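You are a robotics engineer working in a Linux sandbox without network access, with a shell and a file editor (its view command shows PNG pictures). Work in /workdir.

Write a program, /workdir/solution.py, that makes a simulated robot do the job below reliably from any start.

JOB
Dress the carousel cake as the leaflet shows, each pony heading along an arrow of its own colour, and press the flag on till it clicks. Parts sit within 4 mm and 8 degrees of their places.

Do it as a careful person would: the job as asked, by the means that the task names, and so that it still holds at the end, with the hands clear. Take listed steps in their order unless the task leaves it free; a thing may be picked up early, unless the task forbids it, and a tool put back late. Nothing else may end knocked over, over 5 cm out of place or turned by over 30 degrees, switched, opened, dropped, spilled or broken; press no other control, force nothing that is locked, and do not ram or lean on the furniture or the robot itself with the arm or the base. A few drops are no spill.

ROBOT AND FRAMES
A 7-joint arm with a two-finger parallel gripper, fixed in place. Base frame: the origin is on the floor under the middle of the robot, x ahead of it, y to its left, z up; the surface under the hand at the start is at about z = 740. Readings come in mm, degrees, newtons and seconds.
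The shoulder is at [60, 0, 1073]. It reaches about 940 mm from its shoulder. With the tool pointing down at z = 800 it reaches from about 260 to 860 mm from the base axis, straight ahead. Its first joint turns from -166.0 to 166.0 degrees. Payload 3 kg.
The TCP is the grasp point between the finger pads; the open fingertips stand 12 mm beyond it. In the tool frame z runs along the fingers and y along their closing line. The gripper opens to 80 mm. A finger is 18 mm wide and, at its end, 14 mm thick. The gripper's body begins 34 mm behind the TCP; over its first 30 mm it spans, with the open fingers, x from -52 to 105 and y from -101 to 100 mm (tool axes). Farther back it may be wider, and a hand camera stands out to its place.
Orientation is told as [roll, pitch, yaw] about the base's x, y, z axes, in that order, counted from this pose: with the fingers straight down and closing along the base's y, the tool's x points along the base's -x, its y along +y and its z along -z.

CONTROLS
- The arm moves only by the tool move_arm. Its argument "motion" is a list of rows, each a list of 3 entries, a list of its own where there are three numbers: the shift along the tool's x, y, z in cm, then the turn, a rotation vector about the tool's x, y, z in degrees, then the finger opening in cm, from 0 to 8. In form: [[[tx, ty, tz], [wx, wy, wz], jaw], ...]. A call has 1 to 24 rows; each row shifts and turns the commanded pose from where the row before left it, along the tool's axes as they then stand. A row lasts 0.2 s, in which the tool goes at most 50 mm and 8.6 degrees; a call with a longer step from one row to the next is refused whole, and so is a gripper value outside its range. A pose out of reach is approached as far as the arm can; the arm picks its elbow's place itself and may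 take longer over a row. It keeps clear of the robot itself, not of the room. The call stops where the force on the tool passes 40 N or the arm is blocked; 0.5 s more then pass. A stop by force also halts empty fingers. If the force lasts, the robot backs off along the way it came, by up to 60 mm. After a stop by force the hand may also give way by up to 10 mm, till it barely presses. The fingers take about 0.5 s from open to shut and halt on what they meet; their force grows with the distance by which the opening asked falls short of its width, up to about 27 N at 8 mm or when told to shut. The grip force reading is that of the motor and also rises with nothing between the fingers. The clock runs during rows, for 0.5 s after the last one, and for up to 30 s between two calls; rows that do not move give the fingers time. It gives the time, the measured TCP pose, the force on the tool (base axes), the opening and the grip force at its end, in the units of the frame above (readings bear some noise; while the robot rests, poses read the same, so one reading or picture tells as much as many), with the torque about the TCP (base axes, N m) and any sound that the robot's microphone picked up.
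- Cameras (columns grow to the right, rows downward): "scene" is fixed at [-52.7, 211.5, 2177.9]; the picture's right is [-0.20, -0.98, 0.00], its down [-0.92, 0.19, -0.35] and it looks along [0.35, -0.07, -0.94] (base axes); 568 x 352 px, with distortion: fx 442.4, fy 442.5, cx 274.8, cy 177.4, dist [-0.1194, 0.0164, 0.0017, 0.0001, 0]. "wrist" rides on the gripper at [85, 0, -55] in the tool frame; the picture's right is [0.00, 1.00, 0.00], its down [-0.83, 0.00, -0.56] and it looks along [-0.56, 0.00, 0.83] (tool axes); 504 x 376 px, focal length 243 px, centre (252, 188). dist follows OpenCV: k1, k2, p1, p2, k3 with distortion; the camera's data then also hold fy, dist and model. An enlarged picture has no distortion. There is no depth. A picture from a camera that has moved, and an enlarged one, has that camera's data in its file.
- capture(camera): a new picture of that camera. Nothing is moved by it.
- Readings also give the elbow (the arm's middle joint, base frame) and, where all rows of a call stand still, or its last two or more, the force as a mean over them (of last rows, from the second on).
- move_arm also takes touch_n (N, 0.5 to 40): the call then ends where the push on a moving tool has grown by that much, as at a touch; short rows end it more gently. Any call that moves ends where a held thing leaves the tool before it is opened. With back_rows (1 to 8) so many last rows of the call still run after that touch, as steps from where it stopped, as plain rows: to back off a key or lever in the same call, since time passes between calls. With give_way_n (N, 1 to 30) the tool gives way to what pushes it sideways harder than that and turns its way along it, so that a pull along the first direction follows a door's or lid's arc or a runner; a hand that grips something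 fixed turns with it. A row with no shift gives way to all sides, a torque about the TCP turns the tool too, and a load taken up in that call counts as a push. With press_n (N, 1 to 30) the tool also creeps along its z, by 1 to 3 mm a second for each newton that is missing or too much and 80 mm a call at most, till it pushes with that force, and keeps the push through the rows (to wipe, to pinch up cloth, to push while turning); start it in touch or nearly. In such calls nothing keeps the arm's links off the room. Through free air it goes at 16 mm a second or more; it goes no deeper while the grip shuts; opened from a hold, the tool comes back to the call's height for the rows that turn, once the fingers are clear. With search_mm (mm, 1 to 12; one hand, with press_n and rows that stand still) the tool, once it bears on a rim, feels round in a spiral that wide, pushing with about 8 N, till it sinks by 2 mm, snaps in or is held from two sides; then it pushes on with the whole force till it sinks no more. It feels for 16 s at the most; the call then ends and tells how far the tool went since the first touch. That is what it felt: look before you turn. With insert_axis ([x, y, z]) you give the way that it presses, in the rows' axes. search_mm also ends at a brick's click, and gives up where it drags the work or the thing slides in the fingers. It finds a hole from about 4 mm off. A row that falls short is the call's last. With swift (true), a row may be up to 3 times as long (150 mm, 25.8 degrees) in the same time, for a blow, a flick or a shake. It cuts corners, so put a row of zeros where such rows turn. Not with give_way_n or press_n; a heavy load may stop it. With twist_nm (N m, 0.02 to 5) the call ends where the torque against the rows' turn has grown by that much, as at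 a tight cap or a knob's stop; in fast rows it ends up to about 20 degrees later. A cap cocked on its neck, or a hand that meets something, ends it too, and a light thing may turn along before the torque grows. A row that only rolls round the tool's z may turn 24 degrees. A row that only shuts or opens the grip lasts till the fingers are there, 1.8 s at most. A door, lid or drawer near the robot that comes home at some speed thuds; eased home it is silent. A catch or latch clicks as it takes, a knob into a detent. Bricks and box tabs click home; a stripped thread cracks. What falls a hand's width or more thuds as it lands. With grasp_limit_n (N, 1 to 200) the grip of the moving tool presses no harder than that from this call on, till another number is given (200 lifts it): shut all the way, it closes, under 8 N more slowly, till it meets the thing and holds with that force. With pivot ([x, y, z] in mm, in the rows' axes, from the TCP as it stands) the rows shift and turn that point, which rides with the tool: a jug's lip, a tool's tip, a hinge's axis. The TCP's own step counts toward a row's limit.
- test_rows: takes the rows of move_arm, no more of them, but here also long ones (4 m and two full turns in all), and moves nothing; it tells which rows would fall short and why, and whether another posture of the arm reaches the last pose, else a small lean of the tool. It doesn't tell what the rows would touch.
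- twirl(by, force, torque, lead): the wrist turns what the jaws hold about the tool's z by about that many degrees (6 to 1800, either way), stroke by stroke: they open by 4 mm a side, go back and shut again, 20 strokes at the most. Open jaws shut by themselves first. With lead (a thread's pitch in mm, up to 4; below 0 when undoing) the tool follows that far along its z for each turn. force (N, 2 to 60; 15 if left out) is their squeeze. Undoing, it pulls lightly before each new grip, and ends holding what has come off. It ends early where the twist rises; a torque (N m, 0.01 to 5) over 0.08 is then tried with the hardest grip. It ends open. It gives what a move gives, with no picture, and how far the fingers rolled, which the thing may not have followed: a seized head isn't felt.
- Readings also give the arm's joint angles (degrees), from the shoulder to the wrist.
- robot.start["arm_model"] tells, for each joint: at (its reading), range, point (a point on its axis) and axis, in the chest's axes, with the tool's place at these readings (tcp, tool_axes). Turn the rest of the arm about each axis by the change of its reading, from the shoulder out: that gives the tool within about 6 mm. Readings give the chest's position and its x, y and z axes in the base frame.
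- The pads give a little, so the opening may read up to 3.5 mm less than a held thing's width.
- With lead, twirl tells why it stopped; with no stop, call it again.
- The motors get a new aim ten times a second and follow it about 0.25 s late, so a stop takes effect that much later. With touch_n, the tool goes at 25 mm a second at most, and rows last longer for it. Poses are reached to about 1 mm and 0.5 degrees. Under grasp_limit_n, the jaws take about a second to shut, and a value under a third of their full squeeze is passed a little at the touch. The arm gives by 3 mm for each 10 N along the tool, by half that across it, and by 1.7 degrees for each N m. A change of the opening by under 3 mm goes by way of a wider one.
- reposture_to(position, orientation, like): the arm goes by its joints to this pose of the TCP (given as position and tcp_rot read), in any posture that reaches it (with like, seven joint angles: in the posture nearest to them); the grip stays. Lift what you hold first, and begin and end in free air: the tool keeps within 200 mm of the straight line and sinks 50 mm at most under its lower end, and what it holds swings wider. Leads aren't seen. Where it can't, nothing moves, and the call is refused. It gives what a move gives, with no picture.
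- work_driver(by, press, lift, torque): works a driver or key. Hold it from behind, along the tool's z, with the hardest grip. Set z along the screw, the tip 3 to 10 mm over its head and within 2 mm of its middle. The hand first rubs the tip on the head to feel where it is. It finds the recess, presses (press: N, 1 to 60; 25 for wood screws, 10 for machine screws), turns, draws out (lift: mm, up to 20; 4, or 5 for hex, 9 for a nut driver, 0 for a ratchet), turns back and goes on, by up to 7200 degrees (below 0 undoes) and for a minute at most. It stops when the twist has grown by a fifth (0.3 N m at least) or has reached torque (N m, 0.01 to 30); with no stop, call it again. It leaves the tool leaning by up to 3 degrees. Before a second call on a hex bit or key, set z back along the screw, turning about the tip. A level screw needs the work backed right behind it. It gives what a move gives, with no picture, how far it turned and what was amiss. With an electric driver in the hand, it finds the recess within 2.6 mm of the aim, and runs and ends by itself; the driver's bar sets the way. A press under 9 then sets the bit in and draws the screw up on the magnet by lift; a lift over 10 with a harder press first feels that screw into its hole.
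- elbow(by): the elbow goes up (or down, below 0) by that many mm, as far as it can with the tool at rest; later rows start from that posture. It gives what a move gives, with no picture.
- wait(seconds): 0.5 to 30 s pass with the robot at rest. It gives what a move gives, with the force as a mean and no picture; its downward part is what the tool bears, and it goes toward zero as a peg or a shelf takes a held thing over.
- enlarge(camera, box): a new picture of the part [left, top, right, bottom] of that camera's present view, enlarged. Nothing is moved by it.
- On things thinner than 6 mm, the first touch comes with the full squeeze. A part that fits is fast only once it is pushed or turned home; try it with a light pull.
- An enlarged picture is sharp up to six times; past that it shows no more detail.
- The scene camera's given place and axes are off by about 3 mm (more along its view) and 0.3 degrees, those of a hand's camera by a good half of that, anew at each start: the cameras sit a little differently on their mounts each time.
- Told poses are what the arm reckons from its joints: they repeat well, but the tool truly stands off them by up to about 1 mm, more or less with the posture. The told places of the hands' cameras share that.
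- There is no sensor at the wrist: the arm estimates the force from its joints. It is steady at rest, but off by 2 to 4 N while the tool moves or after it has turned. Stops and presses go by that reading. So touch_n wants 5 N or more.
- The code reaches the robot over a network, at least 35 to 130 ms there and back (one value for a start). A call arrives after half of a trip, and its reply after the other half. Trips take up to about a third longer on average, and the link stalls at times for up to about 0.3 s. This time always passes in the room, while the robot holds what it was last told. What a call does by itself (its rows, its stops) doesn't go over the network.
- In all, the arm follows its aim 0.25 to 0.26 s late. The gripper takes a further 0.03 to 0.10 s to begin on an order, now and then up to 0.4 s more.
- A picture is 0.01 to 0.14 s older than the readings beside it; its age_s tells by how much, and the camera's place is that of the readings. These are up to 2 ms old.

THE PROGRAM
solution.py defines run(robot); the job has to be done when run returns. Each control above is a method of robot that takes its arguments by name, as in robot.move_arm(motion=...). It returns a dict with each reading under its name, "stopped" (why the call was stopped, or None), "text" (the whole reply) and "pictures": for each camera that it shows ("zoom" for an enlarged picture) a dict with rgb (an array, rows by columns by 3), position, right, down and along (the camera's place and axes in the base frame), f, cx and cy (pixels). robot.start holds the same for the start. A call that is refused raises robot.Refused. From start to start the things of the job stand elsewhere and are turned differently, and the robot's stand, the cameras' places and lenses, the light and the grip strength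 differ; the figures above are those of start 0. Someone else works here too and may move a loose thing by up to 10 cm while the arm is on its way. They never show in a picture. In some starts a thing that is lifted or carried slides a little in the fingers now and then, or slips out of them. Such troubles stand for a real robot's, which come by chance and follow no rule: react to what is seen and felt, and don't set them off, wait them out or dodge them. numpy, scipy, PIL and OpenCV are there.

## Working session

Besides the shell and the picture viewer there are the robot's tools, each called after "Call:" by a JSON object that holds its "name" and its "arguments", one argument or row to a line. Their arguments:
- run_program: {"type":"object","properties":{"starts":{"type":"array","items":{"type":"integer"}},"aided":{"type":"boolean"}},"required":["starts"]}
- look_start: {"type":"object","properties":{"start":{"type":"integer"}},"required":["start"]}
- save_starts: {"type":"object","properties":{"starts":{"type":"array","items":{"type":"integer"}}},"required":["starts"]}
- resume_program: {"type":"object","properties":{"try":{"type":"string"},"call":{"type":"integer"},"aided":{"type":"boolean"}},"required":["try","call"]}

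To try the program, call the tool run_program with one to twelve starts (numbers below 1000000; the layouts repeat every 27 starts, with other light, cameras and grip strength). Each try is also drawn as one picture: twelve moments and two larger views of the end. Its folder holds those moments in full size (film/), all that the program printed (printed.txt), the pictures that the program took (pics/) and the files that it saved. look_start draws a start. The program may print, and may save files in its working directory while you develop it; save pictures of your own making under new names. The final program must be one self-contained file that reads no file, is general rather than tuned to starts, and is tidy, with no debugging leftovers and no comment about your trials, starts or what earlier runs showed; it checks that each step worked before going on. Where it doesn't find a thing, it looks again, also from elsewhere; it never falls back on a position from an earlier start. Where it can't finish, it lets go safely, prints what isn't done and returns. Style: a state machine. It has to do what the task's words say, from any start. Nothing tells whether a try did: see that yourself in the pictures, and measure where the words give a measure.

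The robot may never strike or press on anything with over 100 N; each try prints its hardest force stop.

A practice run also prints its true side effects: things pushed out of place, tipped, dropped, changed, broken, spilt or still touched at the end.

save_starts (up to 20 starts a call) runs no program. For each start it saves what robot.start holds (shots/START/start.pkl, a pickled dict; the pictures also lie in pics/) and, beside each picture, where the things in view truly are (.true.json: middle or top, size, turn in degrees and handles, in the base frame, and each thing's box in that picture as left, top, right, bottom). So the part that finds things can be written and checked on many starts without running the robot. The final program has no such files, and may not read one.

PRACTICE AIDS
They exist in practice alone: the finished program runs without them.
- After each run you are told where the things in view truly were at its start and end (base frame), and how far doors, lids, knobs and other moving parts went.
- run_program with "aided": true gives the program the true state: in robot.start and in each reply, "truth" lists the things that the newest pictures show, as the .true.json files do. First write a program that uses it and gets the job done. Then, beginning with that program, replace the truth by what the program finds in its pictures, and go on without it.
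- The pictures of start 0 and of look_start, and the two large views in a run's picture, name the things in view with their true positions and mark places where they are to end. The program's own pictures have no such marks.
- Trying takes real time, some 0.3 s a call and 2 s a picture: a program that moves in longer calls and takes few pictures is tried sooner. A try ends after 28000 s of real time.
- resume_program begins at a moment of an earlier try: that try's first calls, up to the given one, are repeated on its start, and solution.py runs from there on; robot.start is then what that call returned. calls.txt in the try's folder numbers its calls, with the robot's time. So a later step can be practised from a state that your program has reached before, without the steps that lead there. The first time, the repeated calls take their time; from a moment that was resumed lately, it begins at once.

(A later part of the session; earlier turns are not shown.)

```bash
cd /workdir; cat src/a_geometry.py src/b_planning.py
```

```text
"""Dress the carousel cake: pole, ponies, candy sticks, canopy, bead and flag, in the leaflet's order.

Lengths are in mm and angles in degrees, in the robot's base frame unless a name says otherwise.
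"""
import copy
import enum
import functools
import itertools

import cv2
import numpy as np
from scipy import ndimage
from scipy.optimize import least_squares
from scipy.spatial.transform import Rotation

# ----------------------------------------------------------------------------------------------
# Sizes of the kit
# ----------------------------------------------------------------------------------------------
TABLE_Z = 740.0
BOARD_THICKNESS = 12.0
BOARD_HALF = (143.0, 440.0)
CAKE_HEIGHT = 78.0
RING_RADIUS = 70.0
HOLE_DEPTH = 26.0
TAB_DEPTH = 14.0
POLE_LENGTH = 222.0
POLE_SHOULDER = 162.0
STICK_LENGTH = 135.0
CANOPY_HEIGHT = 72.0
BEAD_HEIGHT = 20.0
FLAG_HEIGHT = 68.0
PONY_OUTLINE = np.array([
    (-13, 0), (13, 0), (13, 14), (17.8, 14), (17.8, 17.7), (13.8, 19), (12.9, 29.7), (16, 35), (17, 42.9), (22, 39.9),
    (24.7, 42.3), (24.95, 45.4), (18, 54.5), (17.5, 58.5), (16.2, 59.2), (13.9, 56.6), (8.9, 55.4), (5, 49.7),
    (2.3, 41.65), (-6.2, 41.6), (-13, 43.4), (-17, 42), (-21.3, 44.05), (-24.9, 39.6), (-25, 29.5), (-22.3, 29.3),
    (-20.7, 37.2), (-17.6, 34), (-16, 28), (-16.5, 20), (-17.8, 17.7), (-17.8, 14), (-13, 14)])

UP = np.array([0.0, 0.0, 1.0])
LEVEL = np.array([1.0, 1.0, 0.0])
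TOOL_DOWN = np.diag([-1.0, 1.0, -1.0])


# ----------------------------------------------------------------------------------------------
# Geometry
# ----------------------------------------------------------------------------------------------
def heading(angle):
    """The level unit vector at this angle from the base's x."""
    angle = np.radians(angle)
    return np.stack([np.cos(angle), np.sin(angle), np.zeros_like(angle)], -1)


def bearing(vector):
    return np.degrees(np.arctan2(vector[..., 1], vector[..., 0]))


def wrap(angle, period=360.0):
    return (angle + period / 2) % period - period / 2


def ramp(values, low, high):
    """0 at low and 1 at high, level beyond them."""
    return np.clip((values - low) / (high - low), 0, 1)


def unit(vector):
    return vector / np.maximum(np.linalg.norm(vector, axis=-1, keepdims=True), 1e-9)


def rotation(vector):
    return Rotation.from_rotvec(vector, degrees=True).as_matrix()


def rotation_vector(matrix):
    return Rotation.from_matrix(matrix).as_rotvec(degrees=True)


def pose(position=(0, 0, 0), axes=None):
    result = np.eye(4)
    result[:3, 3] = position
    if axes is not None:
        result[:3, :3] = axes
    return result


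def upright(position, yaw=0.0):
    return pose(position, rotation(UP * yaw))


def tool_pose(position, yaw, pitch=0.0, roll=0.0):
    """A pose of the tool; with a positive pitch the hand leans along the yaw and its camera rises."""
    return pose(position, Rotation.from_euler('xyz', [roll, pitch, yaw], degrees=True).as_matrix() @ TOOL_DOWN)


def shifted(frame, shift):
    result = np.array(frame)
    result[..., :3, 3] += shift
    return result


def inverse(frame):
    return np.linalg.inv(frame)


def transform(frame, points):
    return points @ np.swapaxes(frame[..., :3, :3], -1, -2) + frame[..., None, :3, 3]


def place_of(frame):
    return frame[..., :3, 3]


def yaw_of(frame):
    return bearing(frame[..., :3, 0])


def tilt_of(frame):
    return np.degrees(np.arccos(np.clip(frame[..., 2, 2], -1, 1)))


def distance(first, second):
    return np.linalg.norm(place_of(first) - place_of(second), axis=-1)


def angle_between(first, second):
    return np.linalg.norm(rotation_vector(first[:3, :3].T @ second[:3, :3]))


def circle(radius, height, count):
    return heading(np.arange(count) * 360.0 / count) * radius + UP * height


def along_outline(corners, spacing, closed=True):
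    """Points spaced along a polygon, with the direction of the side that each lies on."""
    points, directions = [], []
    for start, end in zip(corners, np.roll(corners, -1, 0) if closed else corners[1:]):
        count = max(1, int(round(np.linalg.norm(end - start) / spacing)))
        points.append(start + np.outer((np.arange(count) + 0.5) / count, end - start))
        directions.append(np.tile(unit(end - start), (count, 1)))
    return np.vstack(points), np.vstack(directions)


def batches(rows, size):
    return np.array_split(rows, 1 + len(rows) // size)


def in_xz(points, y=0.0):
    return np.column_stack([points[:, 0], np.full(len(points), y), points[:, 1]])


# ----------------------------------------------------------------------------------------------
# Solid shapes, as rows of balls (x, y, z, radius) in each thing's own frame
# ----------------------------------------------------------------------------------------------
def balls(points, radius):
    return np.column_stack([points, np.full(len(points), float(radius))])


def rod(bottom, top, radius):
    heights = np.linspace(bottom + radius, top - radius, int((top - bottom) / radius) + 1)
    return balls(np.outer(heights, UP), radius)


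def hoops(*rings):
    return np.vstack([balls(circle(radius, height, int(radius * 6.3 / size) + 1), size)
                      for radius, height, size in rings])


def slab(xs, ys, z, size):
    return balls(np.array([(x, y, z) for x in np.arange(xs[0], xs[1] + 1, size)
                           for y in np.arange(ys[0], ys[1] + 1, size)]), size)


def placed(frame, shape):
    return np.column_stack([transform(frame, shape[:, :3]), shape[:, 3]])


SHAPES = {
    'cake': hoops((94, 76, 6), (88, 62, 10), (88, 45, 10), (88, 30, 10), (92, 14, 10), (110, 5, 6),
                  (76, 66, 12), (58, 66, 12), (40, 66, 12), (20, 66, 12)),
    'pole': np.vstack([rod(0, POLE_SHOULDER + 4, 8), rod(POLE_SHOULDER, POLE_LENGTH, 4)]),
    'tip': rod(-11, 0, 4),
    'stand': slab((-14, 14), (-14, 14), 13, 9.3),
    'stick': rod(0, STICK_LENGTH, 5),
    'pony': np.vstack([balls(in_xz(along_outline(PONY_OUTLINE, 5)[0], y), 0.5) for y in (-3.5, 3.5)]),
    'canopy': np.vstack([hoops((87, 6, 6), (87, 16, 6), (72, 20, 8), (58, 26, 8), (44, 32, 8), (28, 39, 8)),
                         rod(40, CANOPY_HEIGHT + 2, 13)]),
    'bead': balls(np.array([[0, 0, BEAD_HEIGHT / 2]]), 12.5),
    'flag': np.vstack([rod(-2, 29, 8), rod(24, FLAG_HEIGHT, 3),
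                       balls(in_xz(np.array([(7, 55), (7, 42), (17, 52), (17, 45), (27, 48.5), (35, 48.5)])), 3)]),
}


def furniture(board):
    """The board's two pegs and the leaflet on its easel behind it, as balls."""
    rise, across = np.meshgrid(np.arange(0, 301, 15.0), np.arange(-520, -99, 15.0))
    sheet = np.column_stack([163 + 0.52 * rise.ravel(), across.ravel(), 0.86 * rise.ravel() - BOARD_THICKNESS - 4])
    pegs = [rod(0, 13, 4) + (x, -181, 0, 0) for x in (-6, -86)]
    return placed(board, np.vstack([balls(sheet, 11), *pegs]))


# ----------------------------------------------------------------------------------------------
# The arm's kinematics and its room to move
# ----------------------------------------------------------------------------------------------
LINKS = ((0, 0, 0), (0, 0, -90), (0, 316, 90), (82.5, 0, 90), (-82.5, 384, -90), (0, 0, 90), (88, 0, 90))
JOINT_SIGN = np.array([1, 1, 1, -1, 1, -1, 1.0])
JOINT_ZERO = np.array([0, 0, 0, 0, 0, 180, 45.0])
FLANGE_TO_TOOL = upright((0, 0, 207), 135.0)
LINK_BALLS = {
    2: [(0, 0, -60, 62), (82, 40, 0, 64)],
    3: [(0, 0, 0, 64), (0, 0, 55, 64), (-82, 100, 0, 62)],
    4: [(0, 0, -250, 60), (0, 15, -200, 58), (0, 55, -165, 45), (0, 78, -125, 38), (0, 88, -90, 38),
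        (0, 92, -55, 40), (0, 82, 0, 58), (0, 35, 0, 54)],
    5: [(0, 0, 10, 56), (45, 10, 10, 54), (88, -10, 0, 50), (88, 40, 0, 50)],
}
# Parts of the hand in the tool's frame: middle, half sizes, and widening in x per mm towards the wrist.
HAND_BOXES = np.array([
    (0, 0, -70, 25.5, 102, 36, 0.17), (-40, 0, -62, 12, 15, 19, 0), (91, 0, -63, 18, 15, 17, 0),
    (52, 0, -80, 26, 6, 14, 0), (0, 0, -135, 45, 45, 30, 0), (0, -65, -128, 40, 26, 22, 0),
    (0, 72, -114, 8, 32, 10, 0)])
CORNERS = np.array(list(itertools.product((-1.0, 1.0), repeat=3)))
SWIVELS = (0.0, -0.2, 0.2, -0.4, 0.4, -0.6, 0.6)


def hand_boxes(opening):
    fingers = [(0, side * (opening / 2 + offset), z, width, thickness, length, 0) for side in (-1, 1)
               for offset, z, width, thickness, length in ((7, 3, 9, 7, 9), (11, -10, 10, 8, 5), (16, -24, 11, 9, 10))]
    return np.vstack([HAND_BOXES, fingers])


def finger_tips(opening):
    return np.array([(0, side * (opening / 2 + 7), 12) for side in (-1, 1)])


def hand_corners(opening):
    boxes = hand_boxes(opening)
    offsets = CORNERS[None] * boxes[:, None, 3:6]
    offsets[..., 0] -= CORNERS[None, :, 0] * offsets[..., 2] * boxes[:, None, 6]
    return (boxes[:, None, :3] + offsets).reshape(-1, 3)


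def hand_gap(tool, opening, obstacles):
    """The least distance from the hand to these balls."""
    local = (obstacles[:, :3] - tool[:3, 3]) @ tool[:3, :3]
    near = np.linalg.norm(local + UP * 70, axis=1) < 175
    if not near.any():
        return 50.0
    boxes = hand_boxes(opening)
    offset = local[near, None, :] - boxes[None, :, :3]
    outside = np.abs(offset) - boxes[None, :, 3:6]
    outside[..., 0] += np.clip(offset[..., 2], -boxes[:, 5], boxes[:, 5]) * boxes[:, 6]
    gaps = np.linalg.norm(np.maximum(outside, 0), axis=2) + np.minimum(outside.max(2), 0)
    return min(50.0, (gaps.min(1) - obstacles[near, 3]).min())


def ball_gap(movers, obstacles):
    """The least distance between each set of balls in movers (sets, balls, 4) and the obstacles."""
    if not len(obstacles):
        return np.full(len(movers), 200.0)
    flat = movers.reshape(-1, 4)
    square = ((flat[:, :3] ** 2).sum(1)[:, None] + (obstacles[:, :3] ** 2).sum(1)
              - 2 * flat[:, :3] @ obstacles[:, :3].T)
    gaps = (np.sqrt(np.maximum(square, 0)) - obstacles[:, 3]).min(1) - flat[:, 3]
    return gaps.reshape(len(movers), -1).min(1)


class Kinematics:
    """Forward and inverse kinematics for many postures at once."""

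    def __init__(self, start):
        model = start['arm_model']
        self.shoulder = np.array(start['chest position']) + model['point'][0]
        self.low, self.high = np.array(model['range'], float).T
        self.fixed = [pose((a, 0, 0), rotation([twist, 0, 0])) @ pose((0, 0, d)) for a, d, twist in LINKS]

    def frames(self, joints):
        angles = np.radians(np.atleast_2d(joints) * JOINT_SIGN + JOINT_ZERO)
        turn = np.tile(np.eye(4), angles.shape + (1, 1))
        turn[..., 0, 0] = turn[..., 1, 1] = np.cos(angles)
        turn[..., 1, 0] = np.sin(angles)
        turn[..., 0, 1] = -turn[..., 1, 0]
        frame, result = pose(self.shoulder), []
        for index, fixed in enumerate(self.fixed):
            frame = frame @ fixed @ turn[:, index]
            result.append(frame)
        return np.stack(result + [frame @ FLANGE_TO_TOOL], 1)

    def tool(self, joints):
        return self.frames(joints)[:, 7]

    def link_balls(self, joints):
        frames = self.frames(joints)
        shapes = {link: np.array(rows, float) for link, rows in LINK_BALLS.items()}
        centres = np.concatenate([transform(frames[:, link], rows[:, :3]) for link, rows in shapes.items()], 1)
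        radii = np.concatenate([rows[:, 3] for rows in shapes.values()])
        return np.dstack([centres, np.tile(radii, (len(centres), 1))])

    def margin(self, joints):
        """How far the postures are from a joint's end, or from a stretched, folded or sidelong elbow."""
        limits = np.minimum(joints - self.low, self.high - joints).min(-1)
        return np.minimum.reduce([limits, joints[..., 3] - 32, 173 - joints[..., 3], 80 - np.abs(joints[..., 2])])

    def solve(self, tools, joints, swivel=None, rounds=12):
        """Postures near the given ones that reach the tool poses; swivel leans the plane of the elbow."""
        joints = np.array(joints, float)
        for count in range(rounds + 1):
            frames = self.frames(joints)
            axes = frames[:, :7, :3, 2] * JOINT_SIGN[:, None]
            miss = np.hstack([(place_of(tools) - place_of(frames[:, 7])) / 300,
                              np.radians(rotation_vector(tools[:, :3, :3] @ frames[:, 7, :3, :3].swapaxes(1, 2)))])
            slope = np.dstack([np.cross(axes, place_of(frames[:, 7:] - frames[:, :7])) / 300, axes])
            if count == rounds:
                return joints, np.abs(miss).max(1) < 0.002
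            if swivel is not None:
                lean = np.cross(axes, axes[:, 3:4])[..., 2] * (np.arange(7) < 3)
                miss = np.column_stack([miss, swivel - axes[:, 3, 2]])
                slope = np.dstack([slope, lean])
            normal = slope.swapaxes(1, 2) @ slope + 2e-4 * np.eye(miss.shape[1])
            step = np.degrees(slope @ np.linalg.solve(normal, miss[..., None]))[..., 0]
            joints += step * np.minimum(1, 20 / (np.abs(step).max(1, keepdims=True) + 1e-9))

    def postures(self, tools, swivels=SWIVELS):
        """All postures that reach the tool poses: (index of the pose, joints, swivel)."""
        wrist = place_of(tools) - 207 * tools[:, :3, 2] - self.shoulder
        seeds = np.tile([0, 10, 0, 110, 0, 60, 0.0], (len(tools), 1))
        seeds[:, 0] = bearing(wrist)
        seeds[:, 6] = seeds[:, 0] - bearing(tools[:, :3, 1]) + 90
        level, _ = self.solve(tools, seeds, 0.0, 14)
        index = np.repeat(np.arange(len(tools)), len(swivels))
        swivel = np.tile(swivels, len(tools))
        joints, reached = self.solve(tools[index], level[index], swivel, 14)
        middle = (self.low + self.high) / 2
        joints = middle + wrap(joints - middle)
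        good = reached & (self.margin(joints) > 4)
        return index[good], joints[good], swivel[good]


class Approach:
    """A straight way from a hover pose to a working pose, with the postures along it."""

    def __init__(self, index, tools, joints, cost):
        self.index, self.tools, self.joints, self.cost = index, tools, joints, cost

    @property
    def goal(self):
        return self.tools[0]

    @property
    def ceiling(self):
        return self.tools[-1, 2, 3]

    @property
    def lift(self):
        return self.ceiling - self.goal[2, 3]

    @property
    def hover(self):
        return self.joints[-1]


def crowding(gap, least, wanted):
    """A cost that rises as a gap shrinks from what is wanted, and is endless below the least."""
    return np.where(gap < least, np.inf, 10 * ramp(gap, wanted, least) ** 2)


class Planner:
    """Chooses postures and ways that keep the hand, the arm and the load off everything known."""

    def __init__(self, start):
        self.kinematics = Kinematics(start)
        self.board = None
        self.surveyed = False
        self.things = {}
        self.bumps = np.zeros((0, 3))

    def put(self, name, kind, frame):
        self.things[name] = placed(frame, SHAPES[kind])

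    def imagining(self, things):
        """A planner for the same room with other things in it."""
        other = copy.copy(self)
        other.things = things
        return other

    def obstacles(self, ignore=()):
        shapes = [shape for name, shape in self.things.items() if name not in ignore]
        return np.vstack(shapes + [np.zeros((0, 4))])

    def room_gap(self, points, radii=0.0):
        """The least distance from each set of points to table, board and wall, or to where unseen things may be."""
        if self.board is None:
            return (points[..., 2] - radii - TABLE_Z - 280).min(-1)
        local = transform(inverse(self.board), points)
        over_board = (np.abs(local[..., :2]) < np.add(BOARD_HALF, 3)).all(-1)
        floor = local[..., 2] + (np.where(over_board, 0, BOARD_THICKNESS) if self.surveyed else -POLE_LENGTH)
        return (np.minimum(floor, 345 - local[..., 0]) - radii).min(-1)

    def hand_gaps(self, tools, opening, obstacles):
        gaps = np.array([hand_gap(tool, opening, obstacles) for tool in tools])
        corners = transform(tools, hand_corners(opening))
        body, fingers = map(self.room_gap, np.split(corners, [len(HAND_BOXES) * len(CORNERS)], 1))
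        return np.minimum.reduce([gaps, body, np.where(fingers < -1.5, fingers, fingers + 10)])

    def note_bump(self, tool, opening):
        self.bumps = np.vstack([self.bumps, transform(tool, finger_tips(opening))])

    def bump_cost(self, tool, opening):
        """What it costs to bring the fingers near places where they have met something unforeseen."""
        apart = np.linalg.norm(transform(tool, finger_tips(opening))[:, None] - self.bumps, axis=2)
        return 20 * ramp(apart, 30, 0).sum()

    def arm_gaps(self, joints, obstacles):
        links = self.kinematics.link_balls(joints)
        tall = obstacles[obstacles[:, 2] + obstacles[:, 3] > (links[..., 2] - links[..., 3]).min() - 60]
        return np.minimum(ball_gap(links, tall), self.room_gap(links[..., :3], links[..., 3]))

    def approaches(self, goals, lift, opening, ignore=(), least=2.5):
        """For each goal that can be come to from straight above, the way with the best posture."""
        goals, obstacles = np.array(goals), self.obstacles(ignore)
        rises = np.unique(np.minimum(np.r_[0, 10, 22, 36:lift + 25:25], lift))
        costs = np.full(len(goals), np.inf)
        for index, goal in enumerate(goals):
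            if self.hand_gaps(goal[None], opening, obstacles)[0] >= least:
                column = np.array([shifted(goal, UP * rise) for rise in rises])
                costs[index] = (crowding(self.hand_gaps(column, opening, obstacles).min(), least, 16)
                                + self.bump_cost(goal, opening))
        free = np.flatnonzero(np.isfinite(costs))
        if not len(free):
            return []
        which, joints, swivel = self.kinematics.postures(goals[free])
        if not len(which):
            return []
        which, track, good = free[which], [joints], np.ones(len(which), bool)
        for rise in rises[1:]:
            joints, reached = self.kinematics.solve(shifted(goals[which], UP * rise), joints, rounds=3)
            track.append(joints)
            good &= reached
        track = np.stack(track, 1)
        cost = (costs[which] + 4 * np.abs(swivel) + 0.5 * crowding(self.kinematics.margin(track).min(1), 4, 25)
                + 0.3 * crowding(np.abs(track[..., 4]).max(1) * -1.0, -150, -50))
        best = {}
        for row in np.argsort(cost):
            index = which[row]
            if good[row] and cost[row] < (best[index].cost if index in best else np.inf):
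                total = cost[row] + crowding(self.arm_gaps(track[row], obstacles).min(), 8, 45)
                if total < (best[index].cost if index in best else np.inf):
                    column = np.array([shifted(goals[index], UP * rise) for rise in rises])
                    best[index] = Approach(index, column, track[row], total)
        return sorted(best.values(), key=lambda approach: approach.cost)

    def gaps_on_way(self, start, end, opening, load):
        count = int(np.abs(end - start).max() / 2.5) + 3
        joints = start + np.outer(np.linspace(0, 1, count), end - start)
        tools, obstacles = self.kinematics.tool(joints), self.obstacles()
        gaps = np.minimum(self.hand_gaps(tools, opening, obstacles), self.arm_gaps(joints, obstacles))
        if load is not None:
            carried = np.dstack([transform(tools, load[:, :3]), np.tile(load[:, 3], (count, 1))])
            high = obstacles[obstacles[:, 2] + obstacles[:, 3] > carried[..., 2].min() - 60]
            gaps = np.minimum(gaps, np.minimum(ball_gap(carried, high), self.room_gap(carried[..., :3], load[:, 3])))
        return gaps, place_of(tools)

    def raised(self, joints, height):
        """A posture like this one with the tool at least this high, drawn in or out if the arm needs it."""
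        tool = self.kinematics.tool(joints)[0]
        inward = -heading(bearing(place_of(tool) - self.kinematics.shoulder))
        for pull in (0, 60, -60, 130, -130, 200):
            goal = shifted(tool, UP * max(0, height - tool[2, 3]) + inward * pull)
            result, reached = self.kinematics.solve(goal[None], joints[None])
            if reached[0] and self.kinematics.margin(result[0]) > 3:
                return result[0]
        return joints

    def spare_room(self, postures, opening, load):
        """By how much a way through postures is roomier than wished, or None if it is too narrow."""
        legs = [self.gaps_on_way(start, end, opening, load) for start, end in zip(postures, postures[1:])]
        gaps, points = (np.concatenate(part) for part in zip(*legs))
        if gaps.min() < min(8, gaps[0] - 1, gaps[-1] - 1):
            return None
        slack = [gaps[i] - 3 + 0.15 * np.linalg.norm(points - points[i], axis=1) for i in (0, -1)]
        return (gaps - np.minimum(30, np.minimum(*slack))).min()

    def roomiest(self, ways, opening, load):
        """The first of these ways that is roomy enough, else the roomiest, or None if all are too narrow."""
        best, best_room = None, -np.inf
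        for way in ways:
            room = self.spare_room(way, opening, load)
            if room is not None and room > best_room:
                best, best_room = way, room
            if best_room >= 0:
                break
        return best

    def ways_over(self, start, end):
        yield [start, end]
        for height in (1120, 1200, 1280):
            first, middle, last = (self.raised(joints, height) for joints in (start, (start + end) / 2, end))
            yield from ([start, *via, end] for via in ([last], [first], [middle], [first, last]))

    def climb(self, joints, opening, load):
        """Postures that lead up out of a narrow place, where the arm cannot simply rise."""
        way, scatter = [joints], np.random.default_rng(0).normal(0, (6, 12, 6, 12, 8, 12, 6), (3000, 7))
        for _ in range(4):
            here = self.kinematics.tool(way[-1])[0]
            if here[2, 3] > 1080:
                break
            near = way[-1] + scatter
            near = near[self.kinematics.margin(near) > 4]
            tools = self.kinematics.tool(near)
            shift = place_of(tools - here)
            worth = (np.minimum(shift[:, 2], 90) - 0.6 * np.linalg.norm(shift[:, :2], axis=1)
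                     - 60 * np.linalg.norm(tools[:, :3, :3] - here[:3, :3], axis=(1, 2)))
            step = self.roomiest(([way[-1], near[row]] for row in np.argsort(-worth)[:12] if shift[row, 2] > 25),
                                 opening, load)
            way += step[1:] if step else []
        return way

    def route(self, start, end, opening, load):
        """The postures along a clear way from one posture to another, or None."""
        way = self.roomiest(self.ways_over(start, end), opening, load)
        if way is None or self.spare_room(way, opening, load) < -12:
            up, down = (self.climb(joints, opening, load) for joints in (start, end))
            over = self.roomiest(self.ways_over(up[-1], down[-1]), opening, load)
            if over:
                way = self.roomiest(filter(None, (way, up[:-1] + over + down[-2::-1])), opening, load)
        return way
```

```bash
cd /workdir; cat src/c_arm.py src/d1_pictures.py src/d4_measuring.py
```

```text
# ----------------------------------------------------------------------------------------------
# Moving the arm
# ----------------------------------------------------------------------------------------------
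class Trouble(Exception):
    """A step did not work out."""


class Dropped(Trouble):
    """The held part has left the fingers."""


class NoWay(Trouble):
    """The arm has no clear way to a posture."""


class Arm:
    """Moves the tool and keeps track of the pose that it was last told to hold."""

    def __init__(self, robot, planner):
        self.robot, self.planner = robot, planner
        self.reading = robot.start
        self.aim = self.tool
        self.jaw = min(self.opening, 80.0)
        self.load = None
        self.held_width = None
        self.column = None
        self.sounds = ''

    @property
    def tool(self):
        roll, pitch, yaw = self.reading['tcp_rot']
        return tool_pose(self.reading['position'], yaw, pitch, roll)

    @property
    def joints(self):
        return np.array(self.reading['joint angles'], float)

    @property
    def opening(self):
        return self.reading['opening']

    @property
    def holding(self):
        return self.held_width is not None

    def _take(self, reading):
        """Keeps a reply and tells whether the call ran to its end."""
        self.reading = reading
        self.sounds += str(reading.get('heard') or '')
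        if self.holding and self.opening < 0.4 * self.held_width:
            self.aim, self.load, self.held_width = self.tool, None, None
            raise Dropped('the part slipped out of the fingers')
        return not reading['stopped']

    def move(self, goal, step=40.0, rest=0, **options):
        """Goes straight to a pose; False if the call was stopped on the way."""
        start = self.aim
        shift = place_of(goal) - place_of(start)
        turn = rotation_vector(start[:3, :3].T @ goal[:3, :3])
        count = int(max(1, np.ceil(np.linalg.norm(shift) / step), np.ceil(np.linalg.norm(turn) / 7)))
        rows = [[(shift @ start[:3, :3] @ rotation(turn * index / count) / count / 10).tolist(),
                 (turn / count).tolist(), self.jaw / 10] for index in range(count)]
        rows += [[[0, 0, 0], [0, 0, 0], self.jaw / 10]] * rest
        self.aim = np.array(goal)
        for first in range(0, len(rows), 24):
            if not self._take(self.robot.move_arm(motion=rows[first:first + 24], **options)):
                way = unit(shift)
                got = (place_of(self.tool) - place_of(start)) @ way
                self.aim = shifted(goal, way * got - shift)
                if np.linalg.norm(turn) > 2 or np.linalg.norm(place_of(self.aim) - place_of(self.tool)) > 4:
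                    self.aim = self.tool
                return False
        return True

    def move_freely(self, goal, step=40.0):
        if not self.move(goal, step):
            raise Trouble(f'the arm was stopped: {self.reading["stopped"]}')

    def corrected(self, goal, point=(0, 0, 0)):
        """The pose to ask for so that a point riding with the tool gets to where it is in the goal pose."""
        point = np.array([point], float)
        miss = (transform(self.aim, point) - transform(self.tool, point))[0]
        return shifted(goal, np.clip(miss, -3, 3))

    def set_jaw(self, *openings):
        self.jaw = float(openings[-1])
        self._take(self.robot.move_arm(motion=[[[0, 0, 0], [0, 0, 0], float(width) / 10]
                                               for width in (*openings, self.jaw)]))

    def release(self, opening):
        """Lets go in two stages, so that the part is not jolted."""
        self.load = self.held_width = None
        self.set_jaw(min(self.opening + 5, opening), opening)

    def repose(self, joints):
        """Goes by the joints to a posture, in legs short enough to stay on the checked way."""
        start = self.joints
        count = int(np.abs((joints - start) / [35, 35, 45, 35, 60, 45, 100]).max()) + 1
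        for share in np.arange(1, count + 1) / count:
            posture = start + share * (joints - start)
            self.aim = self.planner.kinematics.tool(posture)[0]
            angles = Rotation.from_matrix(self.aim[:3, :3] @ TOOL_DOWN).as_euler('xyz', degrees=True)
            try:
                arrived = self._take(self.robot.reposture_to(
                    position=place_of(self.aim).tolist(), orientation=angles.tolist(), like=posture.tolist()))
            except self.robot.Refused:
                goal, self.aim = self.aim, self.tool
                arrived = self.move(goal, 25)
            if not arrived:
                self.aim = self.tool
                raise Trouble(f'the arm was stopped: {self.reading["stopped"]}')

    def rise(self, height):
        """Goes straight up until the TCP is this high, or as far as the arm reaches."""
        if height > self.aim[2, 3] + 1:
            self.move(shifted(self.aim, UP * (height - self.aim[2, 3])), 25)

    def leave_column(self):
        if self.column:
            self.rise(self.column.ceiling)
        self.column = None

    def travel(self, approach):
        """Goes to the top of an approach, from where it can move straight down and up."""
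        self.leave_column()
        way = self.planner.route(self.joints, approach.hover, max(self.opening, self.jaw), self.load)
        if way is None:
            raise NoWay('no clear way for the arm')
        for posture in way:
            if np.abs(posture - self.joints).max() > 0.3:
                self.repose(posture)
        self.column = approach


# ----------------------------------------------------------------------------------------------
# Pictures
# ----------------------------------------------------------------------------------------------
# Each paint as conditions on a pixel's tints: (mix of the tints, value that does not fit, value that fits fully).
ROSY, WARM, LIGHT = np.eye(3)
COOL = [(WARM, 0.6, 0.3), (ROSY, 0.4, 0.25), (ROSY, -0.4, -0.25)]
PAINTS = {'pink': [(ROSY, 0.2, 0.5)], 'yellow': [(ROSY, -0.42, -0.65), (WARM, 1.1, 1.45)], 'blue': COOL,
          'white': COOL + [(LIGHT, -0.2, -0.05)], 'green': [(ROSY + WARM, -0.2, -0.5), (ROSY, -0.2, -0.45)],
          'dark': [(LIGHT, -0.1, -0.3)]}


def sample(image, pixels):
    """The image's values at pixel coordinates of shape (rows, columns, 2)."""
    if not pixels.size:
        return np.zeros(pixels.shape[:2] + image.shape[2:], np.float32)
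    return cv2.remap(image, (pixels - 0.5).astype(np.float32), None, cv2.INTER_LINEAR, borderMode=cv2.BORDER_REPLICATE)


class Picture:
    """A picture from the hand's camera; the mounting's error, as far as it is known, is shared between pictures."""

    def __init__(self, data, mounting, tool, opening):
        self.rgb, self.mounting, self.tool, self.opening = data['rgb'], mounting, tool, opening
        axes = np.column_stack([data['right'], data['down'], data['along']])
        self.told = pose(data['position'], Rotation.from_matrix(axes).as_matrix())
        self.focal = np.array([data['f'], data.get('fy', data['f'])], float)
        self.distortion = data.get('dist')
        self.centre = np.array([data['cx'], data['cy']], float)
        self.size = np.array(self.rgb.shape[1::-1])
        self.grains = {}

    @property
    def frame(self):
        return self.told @ self.mounting

    @property
    def eye(self):
        return place_of(self.frame)

    def scale_at(self, points):
        """Pixels per mm at these points."""
        return self.focal[0] / np.maximum((points - self.eye) @ self.frame[:3, 2], 1)

    def project(self, points, frame=None):
        """Pixel coordinates of points; those that the lens cannot see land far outside."""
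        frame = self.frame if frame is None else frame
        local = (np.asarray(points, float) - frame[:3, 3]) @ frame[:3, :3]
        plane = local[..., :2] / np.maximum(local[..., 2:], 1e-3)
        if self.distortion is not None:
            k1, k2, p1, p2, k3 = self.distortion
            square = np.minimum((plane ** 2).sum(-1, keepdims=True), 2.0)
            plane = (plane * (1 + square * (k1 + square * (k2 + square * k3)) + 2 * (plane @ [p2, p1])[..., None])
                     + square * [p2, p1])
        return np.clip(plane * self.focal + self.centre, -1e4, 1e4)

    def clear(self):
        """Where the picture shows the room rather than its border or the fingers."""
        mask = np.zeros(self.rgb.shape[:2], np.uint8)
        mask[3:-3, 3:-3] = 1
        corners = hand_corners(self.opening + 5).reshape(-1, len(CORNERS), 3)
        for box in corners[len(HAND_BOXES):]:
            cv2.fillConvexPoly(mask, cv2.convexHull(self.project(transform(self.tool, box)).astype(np.int32)), 0)
        return mask.astype(bool)

    def look_up(self, image, pixels):
        cells = np.clip(pixels, 0, self.size - 1).astype(int)
        return image[cells[..., 1], cells[..., 0]]

    def shows(self, pixels):
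        return self.look_up(self.clear, pixels)

    def opponent(self):
        """Brightness and two colour differences, lightly smoothed."""
        mix = np.array([(0.33, 0.34, 0.33), (1.0, -1.0, 0.0), (0.0, 0.8, -0.8)], np.float32)
        return cv2.GaussianBlur(self.rgb.astype(np.float32) @ mix.T, (0, 0), 0.7)

    def tints(self):
        """How rosy and how warm each pixel is, whatever its brightness, and how much lighter than its surroundings."""
        mix = np.array([(1, -2, 1), (1, 0, -1), (0, 1, 0)], np.float32)
        tints = np.log(cv2.GaussianBlur(self.rgb.astype(np.float32), (0, 0), 0.6) + 6) @ mix.T
        tints[..., 2] -= cv2.GaussianBlur(tints[..., 2].copy(), (0, 0), 0.025 * self.focal[0])
        return tints

    def paint(self, name):
        """How well each pixel fits one of the kit's paints, from 0 to 1."""
        return np.prod([ramp(self.tints @ np.float32(mix), low, high) for mix, low, high in PAINTS[name]], 0)

    def grain(self, blur):
        """The direction across the edges near each pixel, as a complex number of twice its angle."""
        blur = 1.25 ** round(np.log(max(blur, 0.5)) / np.log(1.25))
        if blur not in self.grains:
            across, down = (cv2.Sobel(self.opponent, cv2.CV_32F, dx, 1 - dx) / 8 for dx in (1, 0))
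            energy = (across ** 2 + down ** 2).sum(2) + (0.025 * (self.opponent[..., 0] + 25)) ** 2
            field = np.dstack([(across ** 2 - down ** 2).sum(2) / energy, 2 * (across * down).sum(2) / energy])
            field = cv2.GaussianBlur(field, (0, 0), blur) - cv2.GaussianBlur(field, (0, 0), 4 * blur)
            self.grains[blur] = field[..., 0] + 1j * field[..., 1]
        return self.grains[blur]


class Camera:
    """Aims the hand's camera and takes pictures, whole or enlarged round a place."""

    def __init__(self, robot, arm):
        self.robot, self.arm = robot, arm
        self.mounting = np.eye(4)
        self.lens = self.whole()
        self.on_tool = inverse(arm.tool) @ self.lens.told

    def _picture(self, data):
        return Picture(data, self.mounting, self.arm.tool, self.arm.opening)

    def whole(self):
        return self._picture(self.robot.capture(camera='wrist')['pictures']['wrist'])

    def enlarged(self, points):
        """A picture that just holds these points."""
        size = self.lens.size
        pixels = np.clip(self.lens.project(points, self.arm.tool @ self.on_tool), 0, size)
        low, high = pixels.min(0), pixels.max(0)
        half = size * np.clip(((high - low + 8) / size).max(), 1 / 6, 1) / 2
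        if half[0] > 0.45 * size[0]:
            return self.whole()
        middle = np.clip((low + high) / 2, half, size - half)
        box = [int(round(value)) for value in (*(middle - half), *(middle + half))]
        return self._picture(self.robot.enlarge(camera='wrist', box=box)['pictures']['zoom'])

    def close_up(self, kind, frame, margin, below=0.0):
        """A picture of a thing with a margin round it, and with more room along its axis below it."""
        shape = np.vstack([SHAPES[kind], SHAPES[kind] - (0, 0, below, 0)])
        offsets = np.vstack([np.eye(3), -np.eye(3)])[:, None] * (shape[:, 3:] + margin)
        return self.enlarged(transform(frame, (shape[:, :3] + offsets).reshape(-1, 3)))

    def viewing_pose(self, target, away, yaw, pitch):
        """The tool pose from which the camera looks at a target so far away."""
        tool = tool_pose((0, 0, 0), yaw, pitch)
        camera = tool @ self.on_tool
        return shifted(tool, target - camera[:3, 2] * away - place_of(camera))

    def aim_at(self, target, away, yaw, pitch):
        """Brings the camera to look at a target, as nearly as wished as the arm can; False if it cannot at all."""
        changes = list(itertools.product((0, 90), (0, 20, -20, 45, -45, 90, -90), (0, -15, 15, -30)))
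        poses = [self.viewing_pose(target, *np.add((away, yaw, pitch), change)) for change in changes]
        ways = self.arm.planner.approaches(poses, 0, 80, least=25)
        ways.sort(key=lambda way: way.cost + np.abs(changes[way.index]) @ (0.12, 0.25, 0.33))
        for way in ways[:4]:
            try:
                self.arm.travel(way)
            except NoWay:
                continue
            if self.arm.jaw < 80:
                self.arm.set_jaw(80)
            return True
        return False


# ----------------------------------------------------------------------------------------------
# Measuring a thing whose place is roughly known
# ----------------------------------------------------------------------------------------------
# How far each kind may be turned about its own axis unnoticed, and the step in which to search for that.
SPIN_SEARCH = {'cake': (4, 1), 'pole': (0, 1), 'tip': (0, 1), 'stick': (90, 12), 'pony': (4, 2), 'canopy': (15, 1.5),
               'bead': (0, 1), 'flag': (18, 3)}
# How far each kind may shift sideways between the pads, the tilts round which to search for it, and its spin.
PLAY_IN_HAND = {'pole': (6, span(6, 6), 0), 'stick': (6, span(10, 10), 0), 'pony': (9, span(30, 10), 0),
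                'canopy': (6, 0, 14), 'bead': (6, span(20, 10), 0), 'flag': (6, span(10, 10), 18)}
SLIDE_EVIDENCE = 0.06


def measure_standing(pictures, kind, frame, reach, blockers=NOTHING, stilt=np.inf):
    """Finds a thing within reach of where it is thought to stand; on a stilt of some length it leans as it shifts."""
    spin, step = SPIN_SEARCH[kind]
    slack = max(0.5, reach / 8)
    shifts = span(reach, 1.6 * slack)
    moves = displacements(shifts, shifts, 0, 0, 0, span(spin, step))
    moves[:, :3, :3] = rotation(np.degrees(np.cross(UP, place_of(moves)) / stilt)) @ moves[:, :3, :3]
    lean = np.degrees(2 / stilt)
    spreads = (2, 2, 0.5, lean, lean, spin / 3)
    return best_of(fitted(pictures, kind, start, spreads, start, blockers, (1.5 + slack, 1.2, 0.8, 0.6))
                   for start in likeliest(pictures, kind, [frame], moves, slack, 4, blockers))


def measure_tipped(picture, frame, blockers):
    """Finds a pony that may have jammed askew in its slot."""
    moves = displacements(span(5, 1), span(1, 0.5), np.arange(9.0), 0, span(30, 2), 0)
    return best_of(fitted([picture], 'pony', start, (1, 1, 1, 0.1, 2, 0.5), start, blockers, (1, 0.7, 0.5))
                   for start in likeliest([picture], 'pony', [frame], moves, 0.4, 4, blockers))


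def between_pads(tool, kind, frame):
    """Whether the pads would have a hold on a part in this frame."""
    local = placed(inverse(tool) @ frame, SHAPES[kind])
    return (np.abs(local[:, (0, 2)] - (0, 3)) < 9 + local[:, 3:]).all(1).any()


def measure_held(picture, kind, frame):
    """Finds the part between the fingers, where it may have slid and tipped in the plane of the pads."""
    axis = frame[:3, 2]
    across = unit(np.cross(picture.tool[:3, 1], axis))
    pivot = inverse(frame) @ pose(place_of(frame), np.column_stack([across, np.cross(axis, across), axis]))
    pivot = pivot @ pose(place_of(inverse(frame @ pivot) @ picture.tool) * (kind == 'pony', 0, 1))
    sway, tilts, spin = PLAY_IN_HAND[kind]

    def moves(*ranges):
        return pivot @ displacements(*ranges) @ inverse(pivot)

    def settled(guess, count, spreads, *ranges):
        return best_of(fitted([picture], kind, start, spreads, start @ pivot, reaches=(0.9, 0.6, 0.4))
                       for start in likeliest([picture], kind, [guess], moves(*ranges), 0.3, count))

    still = settled(frame, 4, (0.5, 1, 0.4, 0.5, 0.15, 1),
                    span(1.6, 0.4), span(2.4, 0.3), span(1, 0.5), 0, 0, span(spin, 2))
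    guesses = [still.frame]
    for start in still.frame @ moves(0, 0, (-26, -14, -2), 0, tilts, 0):
        guesses += likeliest([picture], kind, [start],
                             moves(span(sway, 1), span(1, 1), span(6, 1.2), 0, span(5.2, 1.7), 0), 0.6, 2)
    fine = (span(1.2, 0.4), span(0.8, 0.4), span(1.5, 0.5), 0, span(2, 1), span(spin / 2, 2))

    def best_held(frames):
        return best_of(settled(guess, 1, (1.5, 1, 1.5, 0.5, 2, 2), *fine)
                       for guess in frames if between_pads(picture.tool, kind, guess))

    slid = best_held(guesses)
    sight = unit(placed(slid.frame, SHAPES[kind])[:, :3].mean(0) - picture.eye)
    slid = best_of([slid, best_held(shifted(slid.frame, sight * depth) for depth in (-8, -4, 4, 8))])
    return slid if slid.support > still.support + SLIDE_EVIDENCE else still


def calibrated(pictures, cake):
    """Fits the cake's frame and the hand camera's mounting to views from several sides; returns the frame."""
    mounting, values = pictures[0].mounting, np.zeros(10)
    spreads = np.array([5, 5, 0.6, 3, 1, 1, 2.5, 0.12, 0.12, 0.12])

    def misses(by):
        return np.concatenate([outline.misses(cake @ upright(by[:3], by[3]), outline.picture.told @ displacement(by[4:]))
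                               for outline in outlines])

    mounting[:] = np.eye(4)
    for reach in (8, 6, 4, 3, 2, 2):
        outlines = [Outline(picture, 'cake', cake @ upright(values[:3], values[3])).search(reach) for picture in pictures]
        weights = 0.05 * np.concatenate([outline.strength for outline in outlines])
        values = settle(misses, weights, values, spreads, reach / 3)
        mounting[:] = displacement(values[4:])
    return cake @ upright(values[:3], values[3])
```

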